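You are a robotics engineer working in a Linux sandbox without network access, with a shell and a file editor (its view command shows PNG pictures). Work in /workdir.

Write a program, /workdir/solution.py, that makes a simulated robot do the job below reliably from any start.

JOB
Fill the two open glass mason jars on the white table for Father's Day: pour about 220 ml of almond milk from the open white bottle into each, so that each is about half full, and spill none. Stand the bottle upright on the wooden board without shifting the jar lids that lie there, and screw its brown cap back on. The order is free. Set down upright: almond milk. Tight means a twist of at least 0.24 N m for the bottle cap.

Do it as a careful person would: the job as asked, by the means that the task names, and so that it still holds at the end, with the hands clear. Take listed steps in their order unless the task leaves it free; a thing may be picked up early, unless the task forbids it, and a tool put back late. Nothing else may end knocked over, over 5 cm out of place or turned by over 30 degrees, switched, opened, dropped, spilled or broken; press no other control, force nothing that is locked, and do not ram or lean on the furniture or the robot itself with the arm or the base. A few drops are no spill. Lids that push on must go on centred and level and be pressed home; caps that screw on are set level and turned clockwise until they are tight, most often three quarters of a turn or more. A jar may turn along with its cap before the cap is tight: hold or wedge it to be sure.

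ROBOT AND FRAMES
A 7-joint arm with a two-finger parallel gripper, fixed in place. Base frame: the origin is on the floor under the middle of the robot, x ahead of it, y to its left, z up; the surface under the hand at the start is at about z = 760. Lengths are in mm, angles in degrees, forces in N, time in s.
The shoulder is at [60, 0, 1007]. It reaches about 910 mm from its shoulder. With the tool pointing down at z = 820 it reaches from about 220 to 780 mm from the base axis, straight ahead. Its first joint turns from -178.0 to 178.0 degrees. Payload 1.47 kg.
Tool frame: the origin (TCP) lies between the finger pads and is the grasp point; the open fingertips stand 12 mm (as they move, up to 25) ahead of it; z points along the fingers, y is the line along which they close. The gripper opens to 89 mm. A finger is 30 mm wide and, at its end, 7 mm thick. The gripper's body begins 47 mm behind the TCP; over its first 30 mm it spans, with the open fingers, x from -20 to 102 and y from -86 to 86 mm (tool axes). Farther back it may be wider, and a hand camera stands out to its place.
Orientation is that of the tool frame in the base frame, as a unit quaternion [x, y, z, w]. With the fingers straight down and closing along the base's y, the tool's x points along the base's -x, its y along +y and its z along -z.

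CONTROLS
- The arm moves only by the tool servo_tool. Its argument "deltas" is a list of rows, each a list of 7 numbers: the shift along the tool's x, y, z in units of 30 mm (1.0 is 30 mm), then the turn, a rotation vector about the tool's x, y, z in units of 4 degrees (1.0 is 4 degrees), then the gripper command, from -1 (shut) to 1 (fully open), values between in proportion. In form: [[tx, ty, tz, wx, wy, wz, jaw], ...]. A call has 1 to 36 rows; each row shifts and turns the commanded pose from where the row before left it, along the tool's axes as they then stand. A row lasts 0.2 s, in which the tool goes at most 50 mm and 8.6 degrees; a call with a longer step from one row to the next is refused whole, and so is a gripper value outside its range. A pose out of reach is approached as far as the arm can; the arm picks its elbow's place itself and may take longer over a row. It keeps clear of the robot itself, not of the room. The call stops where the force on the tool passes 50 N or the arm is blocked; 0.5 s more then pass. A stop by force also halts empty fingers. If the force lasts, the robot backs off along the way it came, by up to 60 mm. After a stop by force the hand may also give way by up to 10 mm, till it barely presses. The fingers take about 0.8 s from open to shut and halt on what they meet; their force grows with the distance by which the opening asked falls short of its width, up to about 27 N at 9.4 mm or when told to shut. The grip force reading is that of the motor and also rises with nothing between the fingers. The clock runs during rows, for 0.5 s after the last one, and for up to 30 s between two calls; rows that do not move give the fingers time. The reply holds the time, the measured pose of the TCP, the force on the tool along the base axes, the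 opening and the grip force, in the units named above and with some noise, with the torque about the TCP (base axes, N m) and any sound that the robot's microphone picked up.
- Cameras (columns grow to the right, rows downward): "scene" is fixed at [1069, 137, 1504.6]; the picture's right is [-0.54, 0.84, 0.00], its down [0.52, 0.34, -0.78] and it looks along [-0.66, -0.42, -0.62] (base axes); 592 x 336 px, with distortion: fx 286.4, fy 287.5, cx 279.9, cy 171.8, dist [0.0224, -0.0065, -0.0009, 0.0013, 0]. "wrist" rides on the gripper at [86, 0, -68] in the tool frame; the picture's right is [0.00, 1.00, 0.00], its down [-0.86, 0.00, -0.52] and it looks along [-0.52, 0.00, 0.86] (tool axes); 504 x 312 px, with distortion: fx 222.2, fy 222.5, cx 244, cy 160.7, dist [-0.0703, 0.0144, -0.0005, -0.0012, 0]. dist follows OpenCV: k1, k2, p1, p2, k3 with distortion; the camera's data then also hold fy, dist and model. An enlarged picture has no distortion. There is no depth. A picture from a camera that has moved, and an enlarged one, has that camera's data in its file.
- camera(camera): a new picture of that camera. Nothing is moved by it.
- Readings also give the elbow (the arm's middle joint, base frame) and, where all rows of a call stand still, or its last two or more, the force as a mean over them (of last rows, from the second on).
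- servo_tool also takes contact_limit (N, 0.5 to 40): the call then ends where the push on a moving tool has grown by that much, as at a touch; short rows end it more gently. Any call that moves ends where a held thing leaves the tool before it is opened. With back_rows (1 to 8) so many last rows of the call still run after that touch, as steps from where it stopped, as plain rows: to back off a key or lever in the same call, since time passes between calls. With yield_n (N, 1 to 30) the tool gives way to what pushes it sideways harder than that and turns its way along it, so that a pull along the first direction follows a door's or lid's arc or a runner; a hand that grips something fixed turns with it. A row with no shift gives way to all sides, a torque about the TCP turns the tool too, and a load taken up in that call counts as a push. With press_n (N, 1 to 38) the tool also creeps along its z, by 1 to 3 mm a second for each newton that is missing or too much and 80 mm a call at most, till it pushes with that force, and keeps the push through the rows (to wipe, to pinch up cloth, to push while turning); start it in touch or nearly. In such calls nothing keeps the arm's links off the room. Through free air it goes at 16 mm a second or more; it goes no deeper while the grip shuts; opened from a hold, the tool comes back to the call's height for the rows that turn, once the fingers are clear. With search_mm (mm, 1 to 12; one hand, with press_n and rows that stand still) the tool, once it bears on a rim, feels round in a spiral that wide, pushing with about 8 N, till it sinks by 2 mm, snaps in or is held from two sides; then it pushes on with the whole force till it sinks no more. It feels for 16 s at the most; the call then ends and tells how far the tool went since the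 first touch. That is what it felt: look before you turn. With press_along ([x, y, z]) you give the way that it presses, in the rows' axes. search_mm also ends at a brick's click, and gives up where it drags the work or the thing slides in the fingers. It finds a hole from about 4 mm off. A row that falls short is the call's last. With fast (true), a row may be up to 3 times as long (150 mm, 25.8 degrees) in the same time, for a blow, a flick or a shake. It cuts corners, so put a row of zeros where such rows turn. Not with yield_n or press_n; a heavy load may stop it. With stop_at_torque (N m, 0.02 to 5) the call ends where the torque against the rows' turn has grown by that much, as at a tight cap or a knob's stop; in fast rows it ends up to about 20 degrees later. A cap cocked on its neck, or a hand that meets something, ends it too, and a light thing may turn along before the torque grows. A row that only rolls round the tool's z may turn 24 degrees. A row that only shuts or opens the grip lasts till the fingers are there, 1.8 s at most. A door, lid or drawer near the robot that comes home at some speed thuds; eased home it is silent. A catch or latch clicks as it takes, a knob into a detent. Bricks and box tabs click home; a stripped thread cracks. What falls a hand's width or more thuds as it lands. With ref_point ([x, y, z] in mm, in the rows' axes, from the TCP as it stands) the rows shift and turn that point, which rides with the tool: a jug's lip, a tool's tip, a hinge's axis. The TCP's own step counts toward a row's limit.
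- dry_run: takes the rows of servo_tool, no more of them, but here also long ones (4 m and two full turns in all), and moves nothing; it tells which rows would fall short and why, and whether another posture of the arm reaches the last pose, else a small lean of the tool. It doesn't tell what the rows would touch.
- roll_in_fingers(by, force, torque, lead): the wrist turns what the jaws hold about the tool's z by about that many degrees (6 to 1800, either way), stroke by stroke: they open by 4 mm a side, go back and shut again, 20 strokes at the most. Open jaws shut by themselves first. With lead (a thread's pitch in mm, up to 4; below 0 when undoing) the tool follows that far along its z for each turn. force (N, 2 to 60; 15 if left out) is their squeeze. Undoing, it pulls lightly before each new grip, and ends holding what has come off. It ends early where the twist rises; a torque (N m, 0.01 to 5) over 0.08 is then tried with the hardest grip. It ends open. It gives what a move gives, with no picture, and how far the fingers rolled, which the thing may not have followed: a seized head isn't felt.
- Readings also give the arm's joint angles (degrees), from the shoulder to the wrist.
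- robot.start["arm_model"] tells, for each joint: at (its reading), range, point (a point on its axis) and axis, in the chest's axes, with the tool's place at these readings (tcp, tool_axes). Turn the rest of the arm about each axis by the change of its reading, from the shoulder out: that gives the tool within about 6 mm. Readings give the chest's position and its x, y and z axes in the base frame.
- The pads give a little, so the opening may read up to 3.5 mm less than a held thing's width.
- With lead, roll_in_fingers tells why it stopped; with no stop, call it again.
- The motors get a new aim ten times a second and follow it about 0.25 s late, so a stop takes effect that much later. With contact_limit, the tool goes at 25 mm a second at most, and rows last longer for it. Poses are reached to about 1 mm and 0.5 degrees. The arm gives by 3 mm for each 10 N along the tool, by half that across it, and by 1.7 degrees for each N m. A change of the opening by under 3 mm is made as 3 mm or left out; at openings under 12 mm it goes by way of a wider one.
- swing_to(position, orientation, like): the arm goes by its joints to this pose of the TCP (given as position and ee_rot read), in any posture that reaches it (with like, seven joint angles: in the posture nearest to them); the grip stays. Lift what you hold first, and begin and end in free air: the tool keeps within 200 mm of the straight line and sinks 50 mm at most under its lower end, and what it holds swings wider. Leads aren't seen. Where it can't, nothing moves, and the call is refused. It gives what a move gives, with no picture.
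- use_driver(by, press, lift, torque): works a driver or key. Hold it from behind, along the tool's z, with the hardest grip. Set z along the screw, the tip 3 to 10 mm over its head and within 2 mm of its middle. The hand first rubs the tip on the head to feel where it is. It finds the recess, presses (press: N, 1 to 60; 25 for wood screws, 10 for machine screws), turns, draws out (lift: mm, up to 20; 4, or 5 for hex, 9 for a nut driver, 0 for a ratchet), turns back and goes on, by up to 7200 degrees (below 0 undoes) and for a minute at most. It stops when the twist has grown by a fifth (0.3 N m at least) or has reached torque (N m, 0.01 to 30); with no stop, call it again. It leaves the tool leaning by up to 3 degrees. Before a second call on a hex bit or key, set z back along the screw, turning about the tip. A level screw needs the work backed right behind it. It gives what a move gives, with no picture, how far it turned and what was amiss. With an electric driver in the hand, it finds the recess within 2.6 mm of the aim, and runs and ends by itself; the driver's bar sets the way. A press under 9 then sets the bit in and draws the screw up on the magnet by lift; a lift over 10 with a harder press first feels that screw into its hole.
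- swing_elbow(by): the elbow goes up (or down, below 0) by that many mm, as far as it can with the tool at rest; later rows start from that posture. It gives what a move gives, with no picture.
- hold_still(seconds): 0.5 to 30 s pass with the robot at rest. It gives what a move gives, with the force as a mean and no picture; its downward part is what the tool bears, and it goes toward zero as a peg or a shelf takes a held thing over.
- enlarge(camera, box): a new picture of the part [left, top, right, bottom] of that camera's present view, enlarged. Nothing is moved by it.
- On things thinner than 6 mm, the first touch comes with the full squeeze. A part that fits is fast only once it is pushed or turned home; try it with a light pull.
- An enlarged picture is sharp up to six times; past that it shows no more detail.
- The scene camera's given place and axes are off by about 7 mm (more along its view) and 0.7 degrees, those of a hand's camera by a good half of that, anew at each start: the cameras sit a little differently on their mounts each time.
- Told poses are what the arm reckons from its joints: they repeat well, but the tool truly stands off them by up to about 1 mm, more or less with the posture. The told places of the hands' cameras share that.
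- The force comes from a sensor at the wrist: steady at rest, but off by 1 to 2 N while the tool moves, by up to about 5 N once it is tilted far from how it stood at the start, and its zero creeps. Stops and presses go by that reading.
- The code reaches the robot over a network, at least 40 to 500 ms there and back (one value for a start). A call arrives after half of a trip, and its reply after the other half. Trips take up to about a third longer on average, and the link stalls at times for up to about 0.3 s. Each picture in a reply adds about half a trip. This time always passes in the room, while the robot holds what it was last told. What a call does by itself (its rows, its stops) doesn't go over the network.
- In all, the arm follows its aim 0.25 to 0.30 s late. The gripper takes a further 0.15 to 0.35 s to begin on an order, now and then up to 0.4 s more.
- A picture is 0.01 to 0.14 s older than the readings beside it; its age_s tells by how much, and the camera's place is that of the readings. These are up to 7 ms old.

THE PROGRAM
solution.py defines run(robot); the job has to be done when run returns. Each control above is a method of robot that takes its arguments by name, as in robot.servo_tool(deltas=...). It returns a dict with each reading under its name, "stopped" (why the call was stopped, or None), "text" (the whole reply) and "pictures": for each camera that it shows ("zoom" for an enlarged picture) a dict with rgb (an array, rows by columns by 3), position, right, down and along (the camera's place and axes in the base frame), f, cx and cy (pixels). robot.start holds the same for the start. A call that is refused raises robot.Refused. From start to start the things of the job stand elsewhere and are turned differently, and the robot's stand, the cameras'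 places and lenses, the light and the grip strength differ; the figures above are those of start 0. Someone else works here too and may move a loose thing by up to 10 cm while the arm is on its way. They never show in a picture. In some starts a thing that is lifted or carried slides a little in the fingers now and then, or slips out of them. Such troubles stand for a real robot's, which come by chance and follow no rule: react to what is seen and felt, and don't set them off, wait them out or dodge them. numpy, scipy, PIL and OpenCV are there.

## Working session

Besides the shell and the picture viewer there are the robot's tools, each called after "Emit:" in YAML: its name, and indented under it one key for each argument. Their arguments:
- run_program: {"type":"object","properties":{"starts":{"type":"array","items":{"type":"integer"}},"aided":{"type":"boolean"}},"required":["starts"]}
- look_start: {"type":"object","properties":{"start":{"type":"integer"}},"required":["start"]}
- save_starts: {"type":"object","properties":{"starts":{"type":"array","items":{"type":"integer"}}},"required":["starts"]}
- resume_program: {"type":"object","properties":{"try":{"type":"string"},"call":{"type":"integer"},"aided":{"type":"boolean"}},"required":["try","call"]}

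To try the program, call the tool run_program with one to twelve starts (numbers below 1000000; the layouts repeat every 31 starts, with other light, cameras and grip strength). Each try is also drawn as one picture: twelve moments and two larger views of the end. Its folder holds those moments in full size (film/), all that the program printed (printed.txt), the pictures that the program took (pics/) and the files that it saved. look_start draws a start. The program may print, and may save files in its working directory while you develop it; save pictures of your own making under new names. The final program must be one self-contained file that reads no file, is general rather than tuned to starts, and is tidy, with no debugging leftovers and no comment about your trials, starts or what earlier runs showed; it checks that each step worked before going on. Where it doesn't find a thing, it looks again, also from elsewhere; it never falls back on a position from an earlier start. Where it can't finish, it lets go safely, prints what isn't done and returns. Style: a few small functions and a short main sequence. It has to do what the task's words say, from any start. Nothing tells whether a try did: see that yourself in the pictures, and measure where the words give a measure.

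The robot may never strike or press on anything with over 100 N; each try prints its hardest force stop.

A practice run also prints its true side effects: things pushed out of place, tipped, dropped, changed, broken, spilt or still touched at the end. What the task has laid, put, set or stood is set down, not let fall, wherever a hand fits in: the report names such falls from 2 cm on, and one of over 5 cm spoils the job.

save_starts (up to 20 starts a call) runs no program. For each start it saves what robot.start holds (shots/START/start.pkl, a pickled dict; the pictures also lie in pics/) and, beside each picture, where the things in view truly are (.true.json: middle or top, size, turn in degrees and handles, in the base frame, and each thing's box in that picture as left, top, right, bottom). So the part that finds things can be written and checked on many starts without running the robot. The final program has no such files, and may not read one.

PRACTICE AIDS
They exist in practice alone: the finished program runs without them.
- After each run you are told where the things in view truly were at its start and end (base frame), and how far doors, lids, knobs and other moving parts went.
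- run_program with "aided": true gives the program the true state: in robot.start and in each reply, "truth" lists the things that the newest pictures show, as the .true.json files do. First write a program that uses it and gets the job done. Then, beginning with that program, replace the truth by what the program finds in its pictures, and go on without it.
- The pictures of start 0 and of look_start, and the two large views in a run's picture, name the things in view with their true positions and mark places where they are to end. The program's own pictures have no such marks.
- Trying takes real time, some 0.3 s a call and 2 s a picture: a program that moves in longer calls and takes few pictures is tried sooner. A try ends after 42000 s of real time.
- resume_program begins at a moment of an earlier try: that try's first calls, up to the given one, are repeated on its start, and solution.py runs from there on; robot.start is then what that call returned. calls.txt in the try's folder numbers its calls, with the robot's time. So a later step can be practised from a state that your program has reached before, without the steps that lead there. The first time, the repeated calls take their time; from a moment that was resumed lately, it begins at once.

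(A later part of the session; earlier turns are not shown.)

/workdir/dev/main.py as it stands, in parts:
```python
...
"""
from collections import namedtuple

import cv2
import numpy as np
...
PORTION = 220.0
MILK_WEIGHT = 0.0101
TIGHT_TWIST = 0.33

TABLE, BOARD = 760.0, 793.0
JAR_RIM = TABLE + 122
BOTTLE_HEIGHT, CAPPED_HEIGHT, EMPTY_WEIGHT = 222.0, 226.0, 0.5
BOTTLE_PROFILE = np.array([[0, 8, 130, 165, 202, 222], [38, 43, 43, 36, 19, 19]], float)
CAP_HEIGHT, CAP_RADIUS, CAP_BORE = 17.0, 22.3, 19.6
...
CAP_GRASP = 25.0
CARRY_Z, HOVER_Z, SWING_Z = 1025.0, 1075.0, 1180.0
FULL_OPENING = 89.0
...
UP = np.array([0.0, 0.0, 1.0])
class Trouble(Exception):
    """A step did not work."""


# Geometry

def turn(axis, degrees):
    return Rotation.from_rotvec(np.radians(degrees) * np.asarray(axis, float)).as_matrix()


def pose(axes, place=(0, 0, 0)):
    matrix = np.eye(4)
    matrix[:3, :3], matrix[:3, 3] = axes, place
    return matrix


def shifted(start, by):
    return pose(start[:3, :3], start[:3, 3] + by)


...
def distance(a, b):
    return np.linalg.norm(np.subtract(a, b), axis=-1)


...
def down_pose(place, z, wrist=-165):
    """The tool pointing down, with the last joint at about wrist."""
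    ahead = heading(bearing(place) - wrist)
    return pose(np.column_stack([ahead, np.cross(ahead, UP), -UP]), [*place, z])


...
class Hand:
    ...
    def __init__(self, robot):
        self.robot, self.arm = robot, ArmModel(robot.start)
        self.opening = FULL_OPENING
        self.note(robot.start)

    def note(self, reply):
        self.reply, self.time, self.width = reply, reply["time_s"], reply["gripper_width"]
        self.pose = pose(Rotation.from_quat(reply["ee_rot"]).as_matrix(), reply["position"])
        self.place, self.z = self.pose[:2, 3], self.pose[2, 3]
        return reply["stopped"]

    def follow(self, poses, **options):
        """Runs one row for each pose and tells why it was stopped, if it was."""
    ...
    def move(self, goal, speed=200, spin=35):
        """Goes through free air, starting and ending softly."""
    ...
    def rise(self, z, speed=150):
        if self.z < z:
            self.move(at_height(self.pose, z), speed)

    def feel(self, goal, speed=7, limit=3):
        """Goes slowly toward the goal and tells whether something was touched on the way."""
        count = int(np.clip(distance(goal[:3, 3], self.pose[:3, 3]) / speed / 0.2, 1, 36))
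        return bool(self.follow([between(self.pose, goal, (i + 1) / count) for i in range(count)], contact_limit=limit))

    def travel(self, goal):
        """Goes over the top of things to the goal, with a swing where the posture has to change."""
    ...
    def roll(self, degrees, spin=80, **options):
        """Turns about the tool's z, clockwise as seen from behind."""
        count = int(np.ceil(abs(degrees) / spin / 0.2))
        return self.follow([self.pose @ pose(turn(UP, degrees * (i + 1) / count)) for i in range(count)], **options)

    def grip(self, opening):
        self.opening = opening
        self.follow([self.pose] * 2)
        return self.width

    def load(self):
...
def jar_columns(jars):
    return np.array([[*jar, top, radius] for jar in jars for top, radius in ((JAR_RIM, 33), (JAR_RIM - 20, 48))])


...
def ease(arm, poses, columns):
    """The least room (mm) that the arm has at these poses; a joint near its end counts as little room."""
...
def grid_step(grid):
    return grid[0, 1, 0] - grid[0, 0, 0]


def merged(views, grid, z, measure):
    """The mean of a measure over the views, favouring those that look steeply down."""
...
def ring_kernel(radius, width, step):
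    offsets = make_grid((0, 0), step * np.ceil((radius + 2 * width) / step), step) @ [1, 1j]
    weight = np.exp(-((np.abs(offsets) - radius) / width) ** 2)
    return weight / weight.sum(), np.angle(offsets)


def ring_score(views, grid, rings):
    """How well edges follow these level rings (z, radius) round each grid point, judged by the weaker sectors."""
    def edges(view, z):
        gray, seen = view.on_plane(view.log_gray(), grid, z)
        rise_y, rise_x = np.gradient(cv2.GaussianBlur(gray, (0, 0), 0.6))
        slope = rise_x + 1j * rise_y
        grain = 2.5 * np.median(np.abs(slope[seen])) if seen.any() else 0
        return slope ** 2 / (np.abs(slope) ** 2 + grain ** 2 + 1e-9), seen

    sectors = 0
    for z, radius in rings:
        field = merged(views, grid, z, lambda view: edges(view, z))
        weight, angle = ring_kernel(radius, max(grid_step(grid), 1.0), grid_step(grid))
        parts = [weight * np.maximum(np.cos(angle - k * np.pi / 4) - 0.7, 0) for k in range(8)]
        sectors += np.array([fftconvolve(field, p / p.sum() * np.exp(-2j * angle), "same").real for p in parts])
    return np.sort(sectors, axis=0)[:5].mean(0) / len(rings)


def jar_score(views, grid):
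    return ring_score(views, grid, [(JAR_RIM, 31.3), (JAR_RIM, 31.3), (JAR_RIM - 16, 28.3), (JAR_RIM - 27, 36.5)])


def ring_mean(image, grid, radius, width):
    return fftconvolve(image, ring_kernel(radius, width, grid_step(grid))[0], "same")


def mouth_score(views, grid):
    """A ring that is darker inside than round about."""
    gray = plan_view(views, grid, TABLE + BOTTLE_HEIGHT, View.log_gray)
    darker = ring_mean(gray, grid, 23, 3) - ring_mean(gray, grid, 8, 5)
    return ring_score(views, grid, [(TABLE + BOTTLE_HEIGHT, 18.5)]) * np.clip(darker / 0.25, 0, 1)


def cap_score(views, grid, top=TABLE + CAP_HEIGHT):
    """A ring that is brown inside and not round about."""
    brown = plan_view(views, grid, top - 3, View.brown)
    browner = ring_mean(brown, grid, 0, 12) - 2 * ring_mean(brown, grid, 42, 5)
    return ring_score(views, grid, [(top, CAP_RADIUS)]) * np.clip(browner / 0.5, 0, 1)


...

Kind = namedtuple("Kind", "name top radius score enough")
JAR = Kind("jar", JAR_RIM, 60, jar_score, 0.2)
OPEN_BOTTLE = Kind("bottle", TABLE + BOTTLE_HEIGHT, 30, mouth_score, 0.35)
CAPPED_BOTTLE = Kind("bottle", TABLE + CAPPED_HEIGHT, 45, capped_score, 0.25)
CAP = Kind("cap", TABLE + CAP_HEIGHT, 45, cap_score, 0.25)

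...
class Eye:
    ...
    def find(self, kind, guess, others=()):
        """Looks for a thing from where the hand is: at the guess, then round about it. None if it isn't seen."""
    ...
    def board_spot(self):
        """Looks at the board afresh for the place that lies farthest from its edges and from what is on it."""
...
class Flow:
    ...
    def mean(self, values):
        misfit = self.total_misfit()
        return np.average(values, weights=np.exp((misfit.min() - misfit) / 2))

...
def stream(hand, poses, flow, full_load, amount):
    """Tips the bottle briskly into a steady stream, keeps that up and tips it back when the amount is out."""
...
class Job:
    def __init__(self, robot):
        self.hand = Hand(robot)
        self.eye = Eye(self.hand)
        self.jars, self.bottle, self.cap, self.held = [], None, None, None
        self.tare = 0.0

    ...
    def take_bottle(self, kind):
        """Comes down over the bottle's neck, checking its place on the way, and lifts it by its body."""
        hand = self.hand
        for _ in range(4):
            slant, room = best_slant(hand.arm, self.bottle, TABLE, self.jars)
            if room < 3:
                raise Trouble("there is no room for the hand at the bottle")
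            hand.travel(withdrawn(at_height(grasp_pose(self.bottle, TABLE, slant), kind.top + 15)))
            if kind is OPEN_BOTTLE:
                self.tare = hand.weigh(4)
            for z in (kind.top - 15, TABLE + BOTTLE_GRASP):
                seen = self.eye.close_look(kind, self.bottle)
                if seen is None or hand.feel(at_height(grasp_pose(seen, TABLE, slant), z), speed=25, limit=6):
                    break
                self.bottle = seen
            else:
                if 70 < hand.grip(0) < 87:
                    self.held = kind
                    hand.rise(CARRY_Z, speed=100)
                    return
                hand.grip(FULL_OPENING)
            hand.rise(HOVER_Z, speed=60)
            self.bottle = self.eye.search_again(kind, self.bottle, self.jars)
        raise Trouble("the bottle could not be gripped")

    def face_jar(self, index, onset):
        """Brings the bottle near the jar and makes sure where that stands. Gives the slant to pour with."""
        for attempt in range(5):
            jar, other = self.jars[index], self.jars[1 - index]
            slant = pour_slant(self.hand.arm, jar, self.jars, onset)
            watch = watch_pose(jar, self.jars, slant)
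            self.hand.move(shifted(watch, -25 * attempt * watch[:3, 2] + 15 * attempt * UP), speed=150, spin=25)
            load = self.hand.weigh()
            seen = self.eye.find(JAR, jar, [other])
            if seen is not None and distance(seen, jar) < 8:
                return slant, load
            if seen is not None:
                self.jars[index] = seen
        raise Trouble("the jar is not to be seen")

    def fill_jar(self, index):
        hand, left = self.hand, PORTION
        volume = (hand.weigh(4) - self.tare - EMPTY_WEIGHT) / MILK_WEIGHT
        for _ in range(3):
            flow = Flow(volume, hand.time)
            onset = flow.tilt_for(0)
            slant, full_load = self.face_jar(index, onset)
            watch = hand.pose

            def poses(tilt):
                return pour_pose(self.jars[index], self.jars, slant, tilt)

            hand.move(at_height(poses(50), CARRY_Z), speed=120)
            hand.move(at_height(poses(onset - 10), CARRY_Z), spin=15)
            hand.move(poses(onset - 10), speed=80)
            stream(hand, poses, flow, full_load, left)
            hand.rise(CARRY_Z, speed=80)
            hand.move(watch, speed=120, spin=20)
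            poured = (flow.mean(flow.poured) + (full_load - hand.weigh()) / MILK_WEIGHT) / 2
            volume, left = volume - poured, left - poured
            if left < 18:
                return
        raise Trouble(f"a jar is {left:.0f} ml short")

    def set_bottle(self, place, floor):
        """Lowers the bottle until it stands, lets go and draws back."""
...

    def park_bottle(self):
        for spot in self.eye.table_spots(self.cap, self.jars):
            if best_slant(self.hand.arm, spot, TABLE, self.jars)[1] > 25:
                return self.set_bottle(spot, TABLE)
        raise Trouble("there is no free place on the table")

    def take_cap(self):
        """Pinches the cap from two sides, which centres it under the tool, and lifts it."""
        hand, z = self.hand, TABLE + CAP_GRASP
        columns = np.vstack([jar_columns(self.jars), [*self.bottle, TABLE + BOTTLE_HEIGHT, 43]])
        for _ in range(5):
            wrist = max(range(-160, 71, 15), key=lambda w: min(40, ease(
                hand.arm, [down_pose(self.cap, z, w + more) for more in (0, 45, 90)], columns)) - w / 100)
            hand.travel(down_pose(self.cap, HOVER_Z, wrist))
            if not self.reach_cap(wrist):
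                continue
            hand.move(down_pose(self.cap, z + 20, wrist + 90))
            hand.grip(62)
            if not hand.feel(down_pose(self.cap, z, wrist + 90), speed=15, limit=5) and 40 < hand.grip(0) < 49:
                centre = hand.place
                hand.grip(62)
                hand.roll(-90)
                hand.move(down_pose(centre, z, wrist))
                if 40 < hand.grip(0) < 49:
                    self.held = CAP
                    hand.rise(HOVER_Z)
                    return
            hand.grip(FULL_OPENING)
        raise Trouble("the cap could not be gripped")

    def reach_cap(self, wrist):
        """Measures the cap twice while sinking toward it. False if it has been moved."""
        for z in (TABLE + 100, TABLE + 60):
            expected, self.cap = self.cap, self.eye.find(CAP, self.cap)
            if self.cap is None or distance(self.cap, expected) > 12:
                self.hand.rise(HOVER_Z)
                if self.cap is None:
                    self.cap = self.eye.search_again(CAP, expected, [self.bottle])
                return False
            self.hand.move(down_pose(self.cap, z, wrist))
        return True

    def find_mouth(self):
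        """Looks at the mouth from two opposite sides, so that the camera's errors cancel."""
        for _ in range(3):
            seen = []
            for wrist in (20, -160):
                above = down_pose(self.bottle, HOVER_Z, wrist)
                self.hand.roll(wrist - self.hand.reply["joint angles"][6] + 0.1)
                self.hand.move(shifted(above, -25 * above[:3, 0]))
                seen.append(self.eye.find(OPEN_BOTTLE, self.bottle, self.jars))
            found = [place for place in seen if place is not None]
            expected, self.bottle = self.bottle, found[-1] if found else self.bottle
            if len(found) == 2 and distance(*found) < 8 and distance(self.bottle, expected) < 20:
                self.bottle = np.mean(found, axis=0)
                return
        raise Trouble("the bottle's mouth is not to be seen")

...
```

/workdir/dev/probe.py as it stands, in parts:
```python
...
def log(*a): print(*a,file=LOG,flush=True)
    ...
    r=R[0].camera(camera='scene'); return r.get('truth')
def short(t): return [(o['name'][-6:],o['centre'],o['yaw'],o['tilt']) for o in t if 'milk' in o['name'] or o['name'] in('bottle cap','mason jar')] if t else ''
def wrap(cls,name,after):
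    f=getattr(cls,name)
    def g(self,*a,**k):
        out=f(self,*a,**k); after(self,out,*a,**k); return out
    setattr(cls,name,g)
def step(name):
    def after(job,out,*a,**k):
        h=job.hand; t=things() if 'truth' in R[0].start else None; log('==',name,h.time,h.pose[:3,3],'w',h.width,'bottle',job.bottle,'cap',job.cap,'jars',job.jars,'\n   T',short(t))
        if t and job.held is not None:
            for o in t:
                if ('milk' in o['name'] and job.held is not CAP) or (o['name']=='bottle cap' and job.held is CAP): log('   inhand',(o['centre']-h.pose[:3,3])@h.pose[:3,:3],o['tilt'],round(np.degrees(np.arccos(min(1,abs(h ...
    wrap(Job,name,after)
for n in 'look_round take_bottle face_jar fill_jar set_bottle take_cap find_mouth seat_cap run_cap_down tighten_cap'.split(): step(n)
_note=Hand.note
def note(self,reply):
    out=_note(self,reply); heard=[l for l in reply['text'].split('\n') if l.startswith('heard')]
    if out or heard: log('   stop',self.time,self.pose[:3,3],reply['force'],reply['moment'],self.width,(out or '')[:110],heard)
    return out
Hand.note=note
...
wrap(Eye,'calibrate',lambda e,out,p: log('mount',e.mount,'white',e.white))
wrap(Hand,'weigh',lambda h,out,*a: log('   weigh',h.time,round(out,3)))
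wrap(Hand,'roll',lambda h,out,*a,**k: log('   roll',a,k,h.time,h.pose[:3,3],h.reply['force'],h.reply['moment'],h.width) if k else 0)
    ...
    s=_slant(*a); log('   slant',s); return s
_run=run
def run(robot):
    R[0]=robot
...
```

```bash
cd /workdir && cp dev/main.py dev/main_v1.py && python3 - <<'EOF'
s=open('dev/main.py').read()
def rep(a,b,n=1):
    global s
    assert s.count(a)==n,(a,s.count(a))
    s=s.replace(a,b)
rep('TIGHT_TWIST = 0.33','TIGHT_TWIST = 0.28')
rep('222.0, 226.0, 0.5','222.0, 226.0, 0.65')
rep('''    """A step did not work."""
''','''    """A step did not work."""


class Dropped(Trouble):
    """What the hand held has slipped out of it."""
''')
rep('''        self.opening = FULL_OPENING
        self.note(robot.start)''','''        self.opening, self.held = FULL_OPENING, None
        self.note(robot.start)''')
rep('''        return reply["stopped"]

    def follow''','''        if self.held and self.width < self.held.width - 12:
            lost, self.held = self.held, None
            raise Dropped(f"the {lost.name} slipped out of the fingers")
        return reply["stopped"]

    def follow''')
rep('''    def grip(self, opening):
        self.opening = opening
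        self.follow([self.pose] * 2)
        return self.width
''','''    def open(self, opening=FULL_OPENING):
        self.opening, self.held = opening, None
        self.follow([self.pose] * 2)

    def grip(self, kind):
        """Shuts the fingers and tells whether they hold a thing as wide as this kind."""
        self.open(0)
        self.held = kind if abs(self.width - kind.width) < 6 else None
        return bool(self.held)

    def press(self, force):
        """Builds up an even push along the tool, giving way to the side forces and tilts that come with it."""
        for share in (0.4, 0.7, 1, 1):
            self.follow([self.pose] * 5, press_n=share * force)
            side, tilt = np.multiply([self.reply["force"], self.reply["moment"]], [1, 1, 0])
            eased = pose(turn(tilt, 1.7) @ self.pose[:3, :3], self.pose[:3, 3] + 0.25 * side)
            self.follow([eased] * 3, press_n=share * force)

    def ease_off(self, by):
        """Takes a push back."""
        self.follow([shifted(self.pose, z * UP) for z in np.arange(2, by + 1, 2)])
''')
rep('''def ring_score(views, grid, rings):
    """How well edges follow these level rings (z, radius) round each grid point, judged by the weaker sectors."""
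    def edges(view, z):''','''def ring_edges(views, grid, z, radius):
    """How well edges follow a level ring round each grid point, in each of eight sectors."""
    def edges(view):''')
rep('''    sectors = 0
    for z, radius in rings:
        field = merged(views, grid, z, lambda view: edges(view, z))
        weight, angle = ring_kernel(radius, max(grid_step(grid), 1.0), grid_step(grid))
        parts = [weight * np.maximum(np.cos(angle - k * np.pi / 4) - 0.7, 0) for k in range(8)]
        sectors += np.array([fftconvolve(field, p / p.sum() * np.exp(-2j * angle), "same").real for p in parts])
    return np.sort(sectors, axis=0)[:5].mean(0) / len(rings)


def jar_score(views, grid):
    return ring_score(views, grid, [(JAR_RIM, 31.3), (JAR_RIM, 31.3), (JAR_RIM - 16, 28.3), (JAR_RIM - 27, 36.5)])


def ring_mean(image, grid, radius, width):
    return fftconvolve(image, ring_kernel(radius, width, grid_step(grid))[0], "same")
''','''    field = merged(views, grid, z, edges)
    weight, angle = ring_kernel(radius, max(grid_step(grid), 1.0), grid_step(grid))
    parts = [weight * np.maximum(np.cos(angle - k * np.pi / 4) - 0.7, 0) for k in range(8)]
    return np.array([fftconvolve(field, part / part.sum() * np.exp(-2j * angle), "same").real for part in parts])


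def weaker(sectors):
    return np.sort(sectors, axis=0)[:5].mean(0)


def ring_mean(image, grid, radius, width):
    return fftconvolve(image, ring_kernel(radius, width, grid_step(grid))[0], "same")


def jar_score(views, grid):
    """The rings of the rim, the neck and the shoulder."""
    rings = ((0.5, JAR_RIM, 31.3), (0.25, JAR_RIM - 16, 28.3), (0.25, JAR_RIM - 27, 36.5))
    return weaker(sum(share * ring_edges(views, grid, z, radius) for share, z, radius in rings))
''')
rep('''    return ring_score(views, grid, [(TABLE + BOTTLE_HEIGHT, 18.5)]) *''','''    return weaker(ring_edges(views, grid, TABLE + BOTTLE_HEIGHT, 18.5)) *''')
rep('''    """A ring that is brown inside and not round about."""''','''    """An outline that is brown inside and not round about."""''')
rep('''    return ring_score(views, grid, [(top, CAP_RADIUS)]) * np.clip(browner / 0.5, 0, 1)''',
'''    outline = np.maximum(*(ring_edges(views, grid, z, CAP_RADIUS) for z in (top, top - CAP_HEIGHT)))
    return weaker(outline) * np.clip(browner / 0.5, 0, 1)''')
rep('''"name top radius score enough")
JAR = Kind("jar", JAR_RIM, 60, jar_score, 0.2)
OPEN_BOTTLE = Kind("bottle", TABLE + BOTTLE_HEIGHT, 30, mouth_score, 0.35)
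CAPPED_BOTTLE = Kind("bottle", TABLE + CAPPED_HEIGHT, 45, capped_score, 0.25)
CAP = Kind("cap", TABLE + CAP_HEIGHT, 45, cap_score, 0.25)''','''"name top width radius score enough")
JAR = Kind("jar", JAR_RIM, 80, 60, jar_score, 0.2)
OPEN_BOTTLE = Kind("bottle", TABLE + BOTTLE_HEIGHT, 80, 30, mouth_score, 0.35)
CAPPED_BOTTLE = Kind("bottle", TABLE + CAPPED_HEIGHT, 80, 45, capped_score, 0.25)
CAP = Kind("cap", TABLE + CAP_HEIGHT, 2 * CAP_RADIUS, 45, cap_score, 0.25)''')
rep('self.jars, self.bottle, self.cap, self.held = [], None, None, None\n        self.tare = 0.0','self.jars, self.bottle, self.cap = [], None, None\n        self.missing, self.tare = [PORTION, PORTION], 0.0')
rep('''        hand = self.hand
        for _ in range(4):
            slant, room = best_slant''','''        hand = self.hand
        if hand.held:
            return
        hand.open()
        for _ in range(4):
            slant, room = best_slant''')
rep('''                if 70 < hand.grip(0) < 87:
                    self.held = kind
                    hand.rise(CARRY_Z, speed=100)
                    return
                hand.grip(FULL_OPENING)''','''                if hand.grip(kind):
                    hand.rise(CARRY_Z, speed=100)
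                    return
                hand.open()''')
rep('distance(seen, jar) < 8:','distance(seen, jar) < 13:')
rep('''        hand, left = self.hand, PORTION
        volume''','''        hand = self.hand
        self.take_bottle(OPEN_BOTTLE)
        volume''')
rep('stream(hand, poses, flow, full_load, left)\n','stream(hand, poses, flow, full_load, self.missing[index])\n')
rep('''            volume, left = volume - poured, left - poured
            if left < 18:
                return
        raise Trouble(f"a jar is {left:.0f} ml short")''','''            volume -= poured
            self.missing[index] -= poured
            if self.missing[index] < 18:
                return
        raise Trouble(f"the jar is {self.missing[index]:.0f} ml short")''')
rep('''        hand.grip(FULL_OPENING)
        self.held, self.bottle = None, place
''','''        hand.open()
        self.bottle = place
''')
rep('''    def park_bottle(self):
''','''    def park_bottle(self):
        self.take_bottle(OPEN_BOTTLE)
''')
i=s.index('    def take_cap(self):'); j=s.index('    def reach_cap')
s=s[:i]+'''    def take_cap(self):
        """Pinches the cap from two sides, which centres it under the tool, and lifts it."""
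        hand, z = self.hand, TABLE + CAP_GRASP
        columns = np.vstack([jar_columns(self.jars), [*self.bottle, TABLE + BOTTLE_HEIGHT, 43]])
        for _ in range(5):
            wrist = max(range(-160, 71, 15), key=lambda w: min(40, ease(
                hand.arm, [down_pose(self.cap, z, w + more) for more in (0, 45, 90)], columns)) - w / 100)
            hand.open()
            hand.travel(down_pose(self.cap, HOVER_Z, wrist))
            if not self.reach_cap(wrist):
                continue
            hand.open(62)
            if not hand.feel(down_pose(self.cap, z, wrist), speed=15, limit=5) and hand.grip(CAP):
                centre = hand.place
                hand.open(62)
                hand.roll(90)
                hand.move(down_pose(centre, z, wrist + 90))
                if hand.grip(CAP):
                    hand.rise(HOVER_Z)
                    return
        raise Trouble("the cap could not be gripped")

'''+s[j:]
i=s.index('    def find_mouth')
s=s[:i]+'''    def measure_bottle(self, kind):
        """Looks at the bottle's top from two opposite sides, so that the camera's errors cancel."""
        for wrists in ((20, -160), (60, -120), (100, -80)):
            seen = []
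            for wrist in wrists:
                above = down_pose(self.bottle, HOVER_Z, wrist)
                self.hand.roll(wrist - self.hand.reply["joint angles"][6] + 0.1)
                self.hand.move(shifted(above, -25 * above[:3, 0]))
                seen.append(self.eye.find(kind, self.bottle, self.jars))
            found = [place for place in seen if place is not None]
            expected, self.bottle = self.bottle, found[-1] if found else self.bottle
            if len(found) == 2 and distance(*found) < 8 and distance(self.bottle, expected) < 20:
                self.bottle = np.mean(found, axis=0)
                return
        raise Trouble("the bottle's top is not to be seen")

    def seat_cap(self):
        """Sets the cap over the neck. It fits too closely to be aimed in, so it first feels for the rim,
        is then leant, hooked round the neck with its low edge and levelled."""
        hand = self.hand

        def cap_pose(lean, ahead, depth):
            level = down_pose(self.bottle, TABLE + BOTTLE_HEIGHT - depth, -160)
            axes = level[:3, :3] @ turn([0, 1, 0], lean)
            low_edge = level[:3, 3] + (ahead - CAP_BORE) * level[:3, 0]
            return pose(axes, low_edge - axes @ [-CAP_BORE, 0, hang])

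        self.take_cap()
        for _ in range(4):
            self.measure_bottle(OPEN_BOTTLE)
            hang = CAP_GRASP
            hand.move(cap_pose(0, -5, -22), speed=80)
            if hand.feel(cap_pose(0, -5, 22)):
                rim, hang = hand.z, hand.z - TABLE - BOTTLE_HEIGHT
                hand.move(cap_pose(0, -5, -7), speed=20)
                hand.move(cap_pose(14, -5, -6), speed=40)
                hand.follow([cap_pose(14, -5, depth) for depth in np.linspace(-5, 3.5, 6)]
                            + [cap_pose(14, ahead, 4.5) for ahead in np.linspace(-4, 4, 8)]
                            + [cap_pose(lean, 4, 4.5) for lean in np.linspace(13, 0, 13)]
                            + [cap_pose(0, ahead, 5.5) for ahead in (3, 2, 1, 0.5)], contact_limit=4)
                if not hand.reply["stopped"] and hand.feel(cap_pose(0, 0.5, 17)) and rim - hand.z > 7:
                    hand.open(62)
                    return
            hand.ease_off(20)
            hand.rise(HOVER_Z)
        raise Trouble("the cap does not go onto the neck")

    def run_cap_down(self):
        """Turns the cap by its side, and tells whether it has reached the end of the thread."""
        hand = self.hand
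        hand.roll(-160 - hand.reply["joint angles"][6] + 0.1)
        hand.move(down_pose(self.bottle, TABLE + CAPPED_HEIGHT + 9, -160), speed=30)
        if not hand.grip(CAP):
            raise Trouble("the cap is not on the bottle")
        hand.press(14)
        hand.roll(315, spin=50, press_n=14, stop_at_torque=TIGHT_TWIST)
        twist = hand.reply["moment"][2]
        hand.ease_off(4)
        hand.open(62)
        return twist > 0.09

    def tighten_cap(self):
        """Turns the cap with the fingertips pressed hard on its top, so that the table's friction holds the bottle.
        Tells whether it got tight."""
        hand = self.hand
        hand.rise(HOVER_Z, speed=60)
        hand.open()
        self.measure_bottle(CAPPED_BOTTLE)
        above = down_pose(self.bottle, TABLE + CAPPED_HEIGHT + 42, -160)
        hand.move(above, speed=80)
        hand.open(26)
        if not hand.feel(shifted(above, -24 * UP)):
            return False
        hand.press(38)
        slack = hand.reply["moment"][2]
        stopped = hand.roll(50, spin=12, press_n=38, stop_at_torque=TIGHT_TWIST)
        twist = hand.reply["moment"][2] - slack
        hand.ease_off(30)
        return twist > TIGHT_TWIST

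    def screw_cap(self):
        if not any(self.run_cap_down() for _ in range(3)):
            raise Trouble("the cap does not take the thread")
        if not any(self.tighten_cap() for _ in range(4)):
            raise Trouble("the cap does not get tight")

    def stand_bottle_on_board(self):
        self.hand.rise(HOVER_Z, speed=60)
        self.hand.open()
        spot = self.eye.board_spot()
        self.take_bottle(CAPPED_BOTTLE)
        self.set_bottle(spot, BOARD)

    def let_go(self):
        """Sets down what the hand still holds and lifts the hand clear."""
        hand = self.hand
        hand.rise(CARRY_Z + 20, speed=60)
        if hand.held is CAP:
            hand.travel(down_pose(self.cap, HOVER_Z))
            hand.move(down_pose(self.cap, TABLE + 70))
            hand.feel(down_pose(self.cap, TABLE + 20))
        elif hand.held:
            self.park_bottle()
        hand.open()
        hand.rise(CARRY_Z + 20, speed=60)


def persist(step):
    """Does a step, and begins it anew if a thing slips out of the fingers."""
    for _ in range(3):
        try:
            return step()
        except Dropped as slip:
            print(f"Taking it again: {slip}.")
    return step()


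def run(robot):
    job = Job(robot)
    steps = {"finding the things": job.look_round,
             "filling the first jar": lambda: job.fill_jar(0),
             "filling the second jar": lambda: job.fill_jar(1),
             "setting the bottle down": job.park_bottle,
             "putting the cap on": job.seat_cap,
             "screwing the cap tight": job.screw_cap,
             "standing the bottle on the board": job.stand_bottle_on_board}
    for done, step in enumerate(steps.values()):
        try:
            persist(step)
        except (Trouble, robot.Refused) as trouble:
            print(f"Stopped because {trouble}. Not done: {', '.join(list(steps)[done:])}.")
            with suppress(Trouble, robot.Refused):
                job.let_go()
            return
'''
rep('from collections import namedtuple\n','from collections import namedtuple\nfrom contextlib import suppress\n')
open('dev/main.py','w').write(s)

p=open('dev/probe.py').read()
p=p.replace('job.held','h.held').replace('take_cap find_mouth seat_cap','take_cap measure_bottle seat_cap')
p=p.replace("log('==',name,h.time,h.pose[:3,3],'w',h.width,'bottle',job.bottle,'cap',job.cap,'jars',job.jars,'\\n   T',short(t))","log('==',name,out,h.time,h.pose[:3,3],'w',h.width,'bottle',job.bottle,'cap',job.cap,'jars',np.ravel(job.jars),'\\n   T',short(t))")
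p=p.replace("def short(t): return [(o['name'][-6:],o['centre'],o['yaw'],o['tilt']) for o in t if 'milk' in o['name'] or o['name'] in('bottle cap','mason jar')] if t else ''",
"def short(t): return ' | '.join('%s %d %d %d y%d t%d'%(o['name'][-3:],*o['centre'],o['yaw'],o['tilt']) for o in t if 'milk' in o['name'] or o['name'] in('bottle cap','mason jar')) if t else ''")
p=p.replace("""    out=_note(self,reply); heard=""","""    out=reply['stopped']; heard=""").replace("""self.time,self.pose[:3,3],reply['force'],reply['moment'],self.width,(out or '')[:110],heard)
    return out""","""reply['time_s'],reply['position'],reply['force'],reply['moment'],reply['gripper_width'],(out or '')[11:50],heard)
    return _note(self,reply)""")
p=p.replace("wrap(Hand,'weigh'","wrap(Hand,'press',lambda h,out,f: log('   press',f,h.time,h.pose[:3,3],h.reply['force'],h.reply['moment'],h.width))\nwrap(Eye,'board_spot',lambda e,out: log('   board spot',out))\nwrap(Hand,'weigh'")
p=p.replace("""_run=run
""","""_persist=persist
def persist(s):
    try: return _persist(s)
    except Exception: log(traceback.format_exc()); raise
_run=run
""")
open('dev/probe.py','w').write(p)
EOF
grep -n "grip(" dev/main.py; cat dev/main.py dev/probe.py > solution.py; python3 -c "import ast;ast.parse(open('solution.py').read())"
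cat > lg.sh <<'EOF'
#!/bin/bash
# lg.sh RUN [from-pattern]
grep -v -e peak -e TILT -e LOSS -e '   weigh' runs/$1/log.txt | sed 's/ cap \[.*//' | sed -n "/${2:-.}/,\$p" | cut -c1-200
EOF
chmod +x lg.sh
```

```text
210:    def grip(self, kind):
736:                if hand.grip(kind):
820:            if not hand.feel(down_pose(self.cap, z, wrist), speed=15, limit=5) and hand.grip(CAP):
825:                if hand.grip(CAP):
894:        if not hand.grip(CAP):
```

Emit:
run_program:
  starts: [2,3,6]
  aided: true

```text
start 2: the program ran to its end; ended at 582 s after 358 calls; force stops 0; side effects: none; picture: runs/021_start2/film.png
truly, at the start (base frame, mm): original almond milk bottle middle [607.0, -450.0, 871.0], turned 92.0 degrees; mason jar middle [641.0, -189.0, 821.0], turned -15.0 degrees; mason jar middle [592.0, -63.0, 821.0], turned 97.0 degrees; backing board top [690.0, 340.0, 793.0], turned -90.0 degrees
truly, at the end (base frame, mm): original almond milk bottle middle [407.0, 303.0, 871.0], turned 158.0 degrees; mason jar middle [641.0, -189.0, 821.0], turned -15.0 degrees; mason jar middle [592.0, -63.0, 821.0], turned 97.0 degrees; backing board top [690.0, 340.0, 793.0], turned -90.0 degrees; bottle cap middle [407.0, 303.0, 977.0], turned 128.0 degrees; screw band middle [650.0, 225.0, 801.0], turned -29.0 degrees; drilled jar lid middle [650.0, 225.0, 796.0], turned -29.0 degrees; pine backing board middle [691.0, 290.0, 776.0], turned -90.0 degrees; chalk marker middle [632.0, 581.0, 768.0], turned -86.0 degrees
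truly, parts that move: drill chuck turns from 0 (shut) to 360 (open) degrees: -0 at the start, -0 to -0 on the way, -0 at the end; clippers handle turns from 0 (shut) to 20 (open) degrees: 20 at the start, 20 to 20 on the way, 20 at the end; kitchen scale tare button slides from 0 (shut) to 2 (open) mm: -0 at the start, -0 to -0 on the way, -0 at the end
Stopped because the cap does not get tight. Not done: screwing the cap tight, standing the bottle on the board.

start 3: the program ran to its end; ended at 430 s after 292 calls; force stops 0; side effects: none; picture: runs/021_start3/film.png
truly, at the start (base frame, mm): original almond milk bottle middle [478.0, -267.0, 871.0], turned -157.0 degrees; mason jar middle [579.0, -149.0, 821.0], turned -21.0 degrees; mason jar middle [456.0, 18.0, 821.0], turned 103.0 degrees; backing board top [590.0, 390.0, 793.0], turned -90.0 degrees
truly, at the end (base frame, mm): original almond milk bottle middle [328.0, 374.0, 871.0], turned -28.0 degrees; mason jar middle [579.0, -149.0, 821.0], turned -21.0 degrees; mason jar middle [456.0, 18.0, 821.0], turned 103.0 degrees; backing board top [590.0, 390.0, 793.0], turned -90.0 degrees; bottle cap middle [328.0, 374.0, 977.0], turned -110.0 degrees; screw band middle [550.0, 275.0, 801.0], turned -29.0 degrees; drilled jar lid middle [550.0, 275.0, 796.0], turned -29.0 degrees; pine backing board middle [591.0, 340.0, 776.0], turned -90.0 degrees; chalk marker middle [532.0, 631.0, 768.0], turned -86.0 degrees
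truly, parts that move: drill chuck turns from 0 (shut) to 360 (open) degrees: -0 at the start, -0 to -0 on the way, -0 at the end; drill speed switch slides from 0 (shut) to 9 (open) mm: 0 at the start, 0 to 0 on the way, 0 at the end; clippers handle turns from 0 (shut) to 20 (open) degrees: 20 at the start, 20 to 20 on the way, 20 at the end; kitchen scale tare button slides from 0 (shut) to 2 (open) mm: -0 at the start, -0 to -0 on the way, -0 at the end
Stopped because the cap does not take the thread. Not done: screwing the cap tight, standing the bottle on the board.

start 6: the program ran to its end; ended at 530 s after 367 calls; force stops 0; side effects: none; picture: runs/021_start6/film.png
truly, at the start (base frame, mm): original almond milk bottle middle [132.0, -743.0, 871.0], turned -30.0 degrees; mason jar middle [262.0, -438.0, 821.0], turned -154.0 degrees; mason jar middle [380.0, -363.0, 821.0], turned -31.0 degrees; backing board top [764.0, -141.0, 793.0], turned -135.0 degrees; bottle cap middle [120.0, -403.0, 768.0], turned -135.0 degrees
truly, at the end (base frame, mm): original almond milk bottle middle [519.0, 29.0, 871.0], turned 54.0 degrees; mason jar middle [262.0, -438.0, 821.0], turned -154.0 degrees; mason jar middle [380.0, -363.0, 821.0], turned -31.0 degrees; backing board top [764.0, -141.0, 793.0], turned -135.0 degrees; bottle cap middle [519.0, 29.0, 977.0], turned -64.0 degrees; screw band middle [654.0, -195.0, 801.0], turned -74.0 degrees; drilled jar lid middle [654.0, -195.0, 796.0], turned -74.0 degrees; pine backing board middle [729.0, -177.0, 776.0], turned -135.0 degrees
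truly, parts that move: drill chuck turns from 0 (shut) to 360 (open) degrees: -0 at the start, -0 to -0 on the way, -0 at the end; clippers handle turns from 0 (shut) to 20 (open) degrees: 20 at the start, 20 to 20 on the way, 20 at the end; kitchen scale tare button slides from 0 (shut) to 2 (open) mm: -0 at the start, -0 to -0 on the way, -0 at the end
Stopped because the cap does not get tight. Not done: screwing the cap tight, standing the bottle on the board.
```

```bash
cd /workdir; for s in 2 3 6; do ./lg.sh 021_start$s '== take_cap' | grep -v -e look -e File -e '~~' -e '\^\^' | grep -v -A0 'xxxx' | sed 's/| jar[^|]*| jar[^|]*//' | cut -c1-170 | grep -v -e measure_bottle | head -48; echo; done
```

```text
== take_cap None 338.8 [ 418.  -298.6 1074.5] w 44.8 bottle [406.7 302.3]
   T tle 406 303 871 y-136 t0 | cap 418 -299 1057 y-90 t0
   inhand [-0.1  0.3 17.5] 0 0.2
   T tle 406 303 871 y-136 t0 | cap 429 312 1058 y96 t0
   inhand [ 0.7 -0.8 17.6] 0 0.2
   stop 359.2 [410.5, 304.3, 1007.6] [-0.1, 0.0, 0.5] [-0.01, -0.02, 0.02] 44.8 row 18: the force on the tool changed b []
   stop 371.3 [405.7, 303.0, 996.6] [-0.4, 0.1, 0.3] [-0.07, -0.05, 0.0] 44.8 row 6: the force on the tool changed by []
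== seat_cap None 373.1 [405.7 303.  996.6] w 61.5 bottle [405.7 303.1]
   T tle 405 301 871 y-136 t0 | cap 405 301 980 y96 t0
   press 14 390.7 [406.8 303.  995. ] [-0.8, -1.3, 13.1] [0.07, -0.11, 0.01] 44.5
   roll (315,) {'spin': 50, 'press_n': 14, 'stop_at_torque': 0.28} 397.9 [406.6 303.6 992.5] [-1.1, -0.3, 13.6] [-0.01, 0.13, 0.1] 44.5
== run_cap_down True 401.3 [406.6 303.4 992.5] w 62.5 bottle [405.7 303.1]
   T tle 406 301 871 y157 t0 | cap 406 301 977 y142 t0
   T tle 406 301 871 y157 t0 | cap 406 301 977 y142 t0
   stop 425.4 [405.9, 302.1, 1010.2] [-0.5, -0.1, 0.7] [-0.03, -0.03, 0.01] 25.5 row 14: the force on the tool changed b []
   press 38 439.3 [ 405.9  304.1 1009.2] [-1.7, 0.5, 38.1] [-0.06, 0.09, 0.0] 24.8
   stop 441.6 [406.8, 304.7, 1010.4] [-0.6, -0.2, 2.8] [-0.07, 0.02, 0.03] 22.0 row 4: the torque grew by the amount as []
   roll (50,) {'spin': 12, 'press_n': 38, 'stop_at_torque': 0.28} 441.6 [ 406.8  304.7 1010.4] [-0.6, -0.2, 2.8] [-0.07, 0.02, 0.03] 22.0
== tighten_cap False 445.4 [ 406.6  304.1 1038.9] w 26.5 bottle [405.7 302.2]
   T tle 406 302 871 y157 t0 | cap 406 302 977 y133 t0
   T tle 406 302 871 y157 t0 | cap 406 302 977 y133 t0
   stop 469.1 [405.5, 302.4, 1010.3] [-0.3, -0.1, 0.6] [-0.02, -0.01, 0.01] 25.5 row 16: the force on the tool changed b []
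   press 38 483.1 [ 406.   302.8 1009.6] [-1.2, -1.1, 38.0] [-0.17, 0.12, 0.02] 24.0
   stop 484.3 [406.5, 303.9, 1010.4] [-0.4, -0.6, 2.7] [-0.02, 0.05, 0.01] 22.0 row 3: the torque grew by the amount as []
   roll (50,) {'spin': 12, 'press_n': 38, 'stop_at_torque': 0.28} 484.3 [ 406.5  303.9 1010.4] [-0.4, -0.6, 2.7] [-0.02, 0.05, 0.01] 22.0
== tighten_cap False 488.1 [ 406.5  303.2 1039.3] w 26.5 bottle [405.8 302.3]
   T tle 406 302 871 y157 t0 | cap 406 302 977 y131 t0
   T tle 406 302 871 y157 t0 | cap 406 302 977 y131 t0
   stop 511.3 [406.7, 303.2, 1010.1] [0.2, 0.0, 0.5] [-0.01, 0.01, 0.01] 26.5 row 15: the force on the tool changed b []
   press 38 529.2 [ 407.6  303.6 1008.8] [-0.9, -1.5, 37.6] [-0.1, 0.17, 0.02] 24.8
   stop 530.4 [408.5, 304.7, 1010.4] [-0.7, -0.4, 2.8] [0.0, 0.05, 0.02] 21.5 row 2: the torque grew by the amount as []
   roll (50,) {'spin': 12, 'press_n': 38, 'stop_at_torque': 0.28} 530.4 [ 408.5  304.7 1010.4] [-0.7, -0.4, 2.8] [0.0, 0.05, 0.02] 21.5
== tighten_cap False 534.2 [ 408.2  303.9 1038.2] w 26.0 bottle [406.1 303.2]
   T tle 407 303 871 y158 t0 | cap 407 303 977 y130 t0
   T tle 407 303 871 y158 t0 | cap 407 303 977 y130 t0
   stop 558.3 [407.0, 303.9, 1010.1] [-0.2, -0.2, 0.5] [-0.01, 0.02, 0.01] 25.5 row 16: the force on the tool changed b []
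   press 38 572.2 [ 407.7  304.2 1008.7] [-1.4, -2.1, 37.7] [-0.14, 0.05, 0.02] 25.5
   stop 573.4 [408.1, 305.1, 1010.2] [-0.7, -0.6, 2.5] [-0.02, 0.03, 0.01] 22.8 row 2: the torque grew by the amount as []
   roll (50,) {'spin': 12, 'press_n': 38, 'stop_at_torque': 0.28} 573.4 [ 408.1  305.1 1010.2] [-0.7, -0.6, 2.5] [-0.02, 0.03, 0.01] 22.8
== tighten_cap False 577.2 [ 407.5  304.6 1038.3] w 26.0 bottle [406.7 303.6]
   T tle 407 303 871 y158 t0 | cap 407 303 977 y128 t0
Traceback (most recent call last):
<run_path>.Trouble: the cap does not get tight

END tle 407 303 871 y158 t0 | cap 407 303 977 y128 t0

== take_cap None 306.9 [ 320.3 -247.9 1075. ] w 44.5 bottle [326.7 374.8]
   T tle 328 375 871 y-55 t0 | cap 321 -248 1058 y-90 t0
   inhand [ 0.6  0.3 17. ] 0 0.3
   T tle 328 375 871 y-55 t0 | cap 346 389 1058 y114 t0
   inhand [ 0.   0.3 16.8] 0 0.3
   stop 326.0 [333.4, 377.6, 1007.2] [-0.4, -0.2, -0.2] [0.03, -0.03, -0.02] 44.5 row 19: the force on the tool changed b []
   stop 337.7 [328.2, 374.8, 996.2] [-0.2, 0.0, -0.5] [0.0, -0.02, -0.01] 44.5 row 6: the force on the tool changed by []
== seat_cap None 339.4 [328.2 374.7 996.3] w 62.4 bottle [328.5 374.7]
   T tle 328 376 871 y-55 t0 | cap 328 376 980 y114 t0
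   press 14 355.1 [327.5 375.8 994.6] [-1.0, -0.1, 13.8] [0.06, -0.01, -0.02] 44.5
   roll (315,) {'spin': 50, 'press_n': 14, 'stop_at_torque': 0.28} 362.1 [326.7 376.2 991.9] [-2.2, -0.5, 14.1] [0.14, 0.03, 0.09] 44.5
== run_cap_down False 365.1 [326.7 376.1 992. ] w 62.4 bottle [328.5 374.7]
   T tle 327 377 871 y-122 t0 | cap 327 377 977 y159 t0
   press 14 385.0 [327.3 376.9 994.9] [-0.7, 0.8, 12.9] [-0.02, -0.07, -0.01] 44.7
   roll (315,) {'spin': 50, 'press_n': 14, 'stop_at_torque': 0.28} 392.1 [328.2 376.4 994.7] [-0.6, -0.1, 13.5] [0.06, 0.22, 0.06] 44.7
== run_cap_down False 395.2 [328.2 376.  994.8] w 61.6 bottle [328.5 374.7]
   T tle 328 376 871 y-74 t0 | cap 328 376 977 y-155 t0
   press 14 414.9 [328.4 375.7 994.9] [-0.9, -0.4, 14.5] [0.0, 0.0, -0.02] 44.7
   roll (315,) {'spin': 50, 'press_n': 14, 'stop_at_torque': 0.28} 421.9 [327.7 374.5 994.7] [-1.3, -2.2, 14.8] [-0.12, 0.25, 0.07] 44.7
== run_cap_down False 424.8 [327.7 374.5 994.8] w 61.9 bottle [328.5 374.7]
   T tle 328 374 871 y-28 t0 | cap 328 374 977 y-110 t0
Traceback (most recent call last):
<run_path>.Trouble: the cap does not take the thread

END tle 328 374 871 y-28 t0 | cap 328 374 977 y-110 t0

== take_cap None 311.1 [ 117.4 -405.2 1074.8] w 44.4 bottle [519.2  27.3]
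   T tle 520 27 871 y119 t0 | cap 117 -405 1059 y-136 t0
   inhand [ 0.4 -0.2 15.8] 0 0.1
   T tle 520 27 871 y119 t0 | cap 543 20 1058 y-95 t0
   inhand [ 0.3  0.4 16.7] 0 0.2
   stop 330.4 [524.6, 26.3, 1006.6] [-0.3, 0.6, 0.4] [-0.08, -0.02, -0.01] 44.4 row 19: the force on the tool changed b []
   stop 342.4 [518.9, 28.1, 995.8] [-0.4, 0.7, 0.2] [-0.01, 0.06, -0.02] 44.4 row 6: the force on the tool changed by []
== seat_cap None 343.8 [519.6  27.4 995.9] w 62.5 bottle [519.6  26.6]
   T tle 519 28 871 y119 t0 | cap 519 28 980 y-96 t0
   press 14 359.6 [520.   27.8 994.6] [-0.7, -0.1, 13.5] [0.05, -0.07, 0.02] 44.4
   roll (315,) {'spin': 50, 'press_n': 14, 'stop_at_torque': 0.28} 366.7 [520.2  27.4 991.8] [-0.4, 0.2, 14.0] [-0.05, 0.06, 0.1] 44.4
== run_cap_down True 369.6 [519.5  27.4 991.6] w 62.5 bottle [519.6  26.6]
   T tle 519 27 871 y51 t0 | cap 519 27 977 y-50 t0
   T tle 519 27 871 y51 t0 | cap 519 27 977 y-50 t0
   stop 390.6 [518.9, 26.8, 1010.5] [-0.5, 0.5, 0.5] [-0.07, 0.02, -0.01] 25.5 row 15: the force on the tool changed b []
   press 38 404.1 [ 519.8   27.2 1009.5] [-2.2, 0.4, 37.6] [-0.06, 0.13, -0.01] 24.9
   stop 406.4 [519.9, 26.9, 1010.4] [-1.1, 0.4, 2.7] [-0.02, 0.01, 0.01] 22.4 row 5: the torque grew by the amount as []
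   roll (50,) {'spin': 12, 'press_n': 38, 'stop_at_torque': 0.28} 406.4 [ 519.9   26.9 1010.4] [-1.1, 0.4, 2.7] [-0.02, 0.01, 0.01] 22.4
== tighten_cap False 410.1 [ 520.3   27.  1038.8] w 26.4 bottle [518.3  26.7]
   T tle 519 27 871 y52 t0 | cap 519 27 977 y-59 t0
   T tle 519 27 871 y52 t0 | cap 519 27 977 y-59 t0
   stop 431.0 [519.5, 27.9, 1010.5] [-0.5, 0.3, 0.6] [-0.05, -0.02, 0.0] 26.0 row 14: the force on the tool changed b []
   press 38 443.1 [ 519.9   27.3 1009.6] [-2.4, 0.0, 38.0] [-0.12, 0.18, -0.01] 24.4
   stop 444.2 [521.1, 28.6, 1010.4] [-1.0, 0.2, 2.3] [-0.03, -0.02, 0.02] 22.0 row 3: the torque grew by the amount as []
   roll (50,) {'spin': 12, 'press_n': 38, 'stop_at_torque': 0.28} 444.2 [ 521.1   28.6 1010.4] [-1.0, 0.2, 2.3] [-0.03, -0.02, 0.02] 22.0
== tighten_cap False 447.9 [ 521.2   28.  1039.7] w 26.0 bottle [518.6  27.2]
   T tle 519 28 871 y53 t0 | cap 519 28 977 y-61 t0
   T tle 519 28 871 y53 t0 | cap 519 28 977 y-61 t0
   stop 468.9 [518.9, 27.5, 1010.3] [-0.6, 0.2, 0.4] [-0.03, 0.0, 0.0] 25.5 row 16: the force on the tool changed b []
   press 38 481.5 [ 519.6   28.  1009.6] [-2.3, 0.1, 38.0] [-0.02, 0.13, -0.01] 24.4
   stop 482.5 [520.5, 28.6, 1010.5] [-0.9, 0.3, 2.5] [0.01, 0.03, 0.0] 22.0 row 2: the torque grew by the amount as []
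   roll (50,) {'spin': 12, 'press_n': 38, 'stop_at_torque': 0.28} 482.5 [ 520.5   28.6 1010.5] [-0.9, 0.3, 2.5] [0.01, 0.03, 0.0] 22.0
== tighten_cap False 486.2 [ 520.2   27.8 1039.1] w 26.0 bottle [518.9  27.7]
   T tle 519 28 871 y54 t0 | cap 519 28 977 y-63 t0
   T tle 519 28 871 y54 t0 | cap 519 28 977 y-63 t0
   stop 508.1 [518.5, 28.2, 1010.3] [-0.1, 0.0, 0.1] [0.01, -0.05, 0.0] 25.5 row 16: the force on the tool changed b []
   press 38 520.4 [ 518.8   27.6 1009.5] [-2.0, -0.3, 38.2] [0.04, 0.17, -0.05] 24.4
   stop 521.4 [518.9, 27.8, 1010.5] [-1.3, 0.1, 2.0] [0.03, 0.0, 0.01] 22.0 row 2: the torque grew by the amount as []
   roll (50,) {'spin': 12, 'press_n': 38, 'stop_at_torque': 0.28} 521.4 [ 518.9   27.8 1010.5] [-1.3, 0.1, 2.0] [0.03, 0.0, 0.01] 22.0
== tighten_cap False 525.0 [ 519.5   27.9 1039.1] w 26.0 bottle [519.1  28.2]
   T tle 519 29 871 y54 t0 | cap 519 29 977 y-64 t0
Traceback (most recent call last):
<run_path>.Trouble: the cap does not get tight

END tle 519 29 871 y54 t0 | cap 519 29 977 y-64 t0
```

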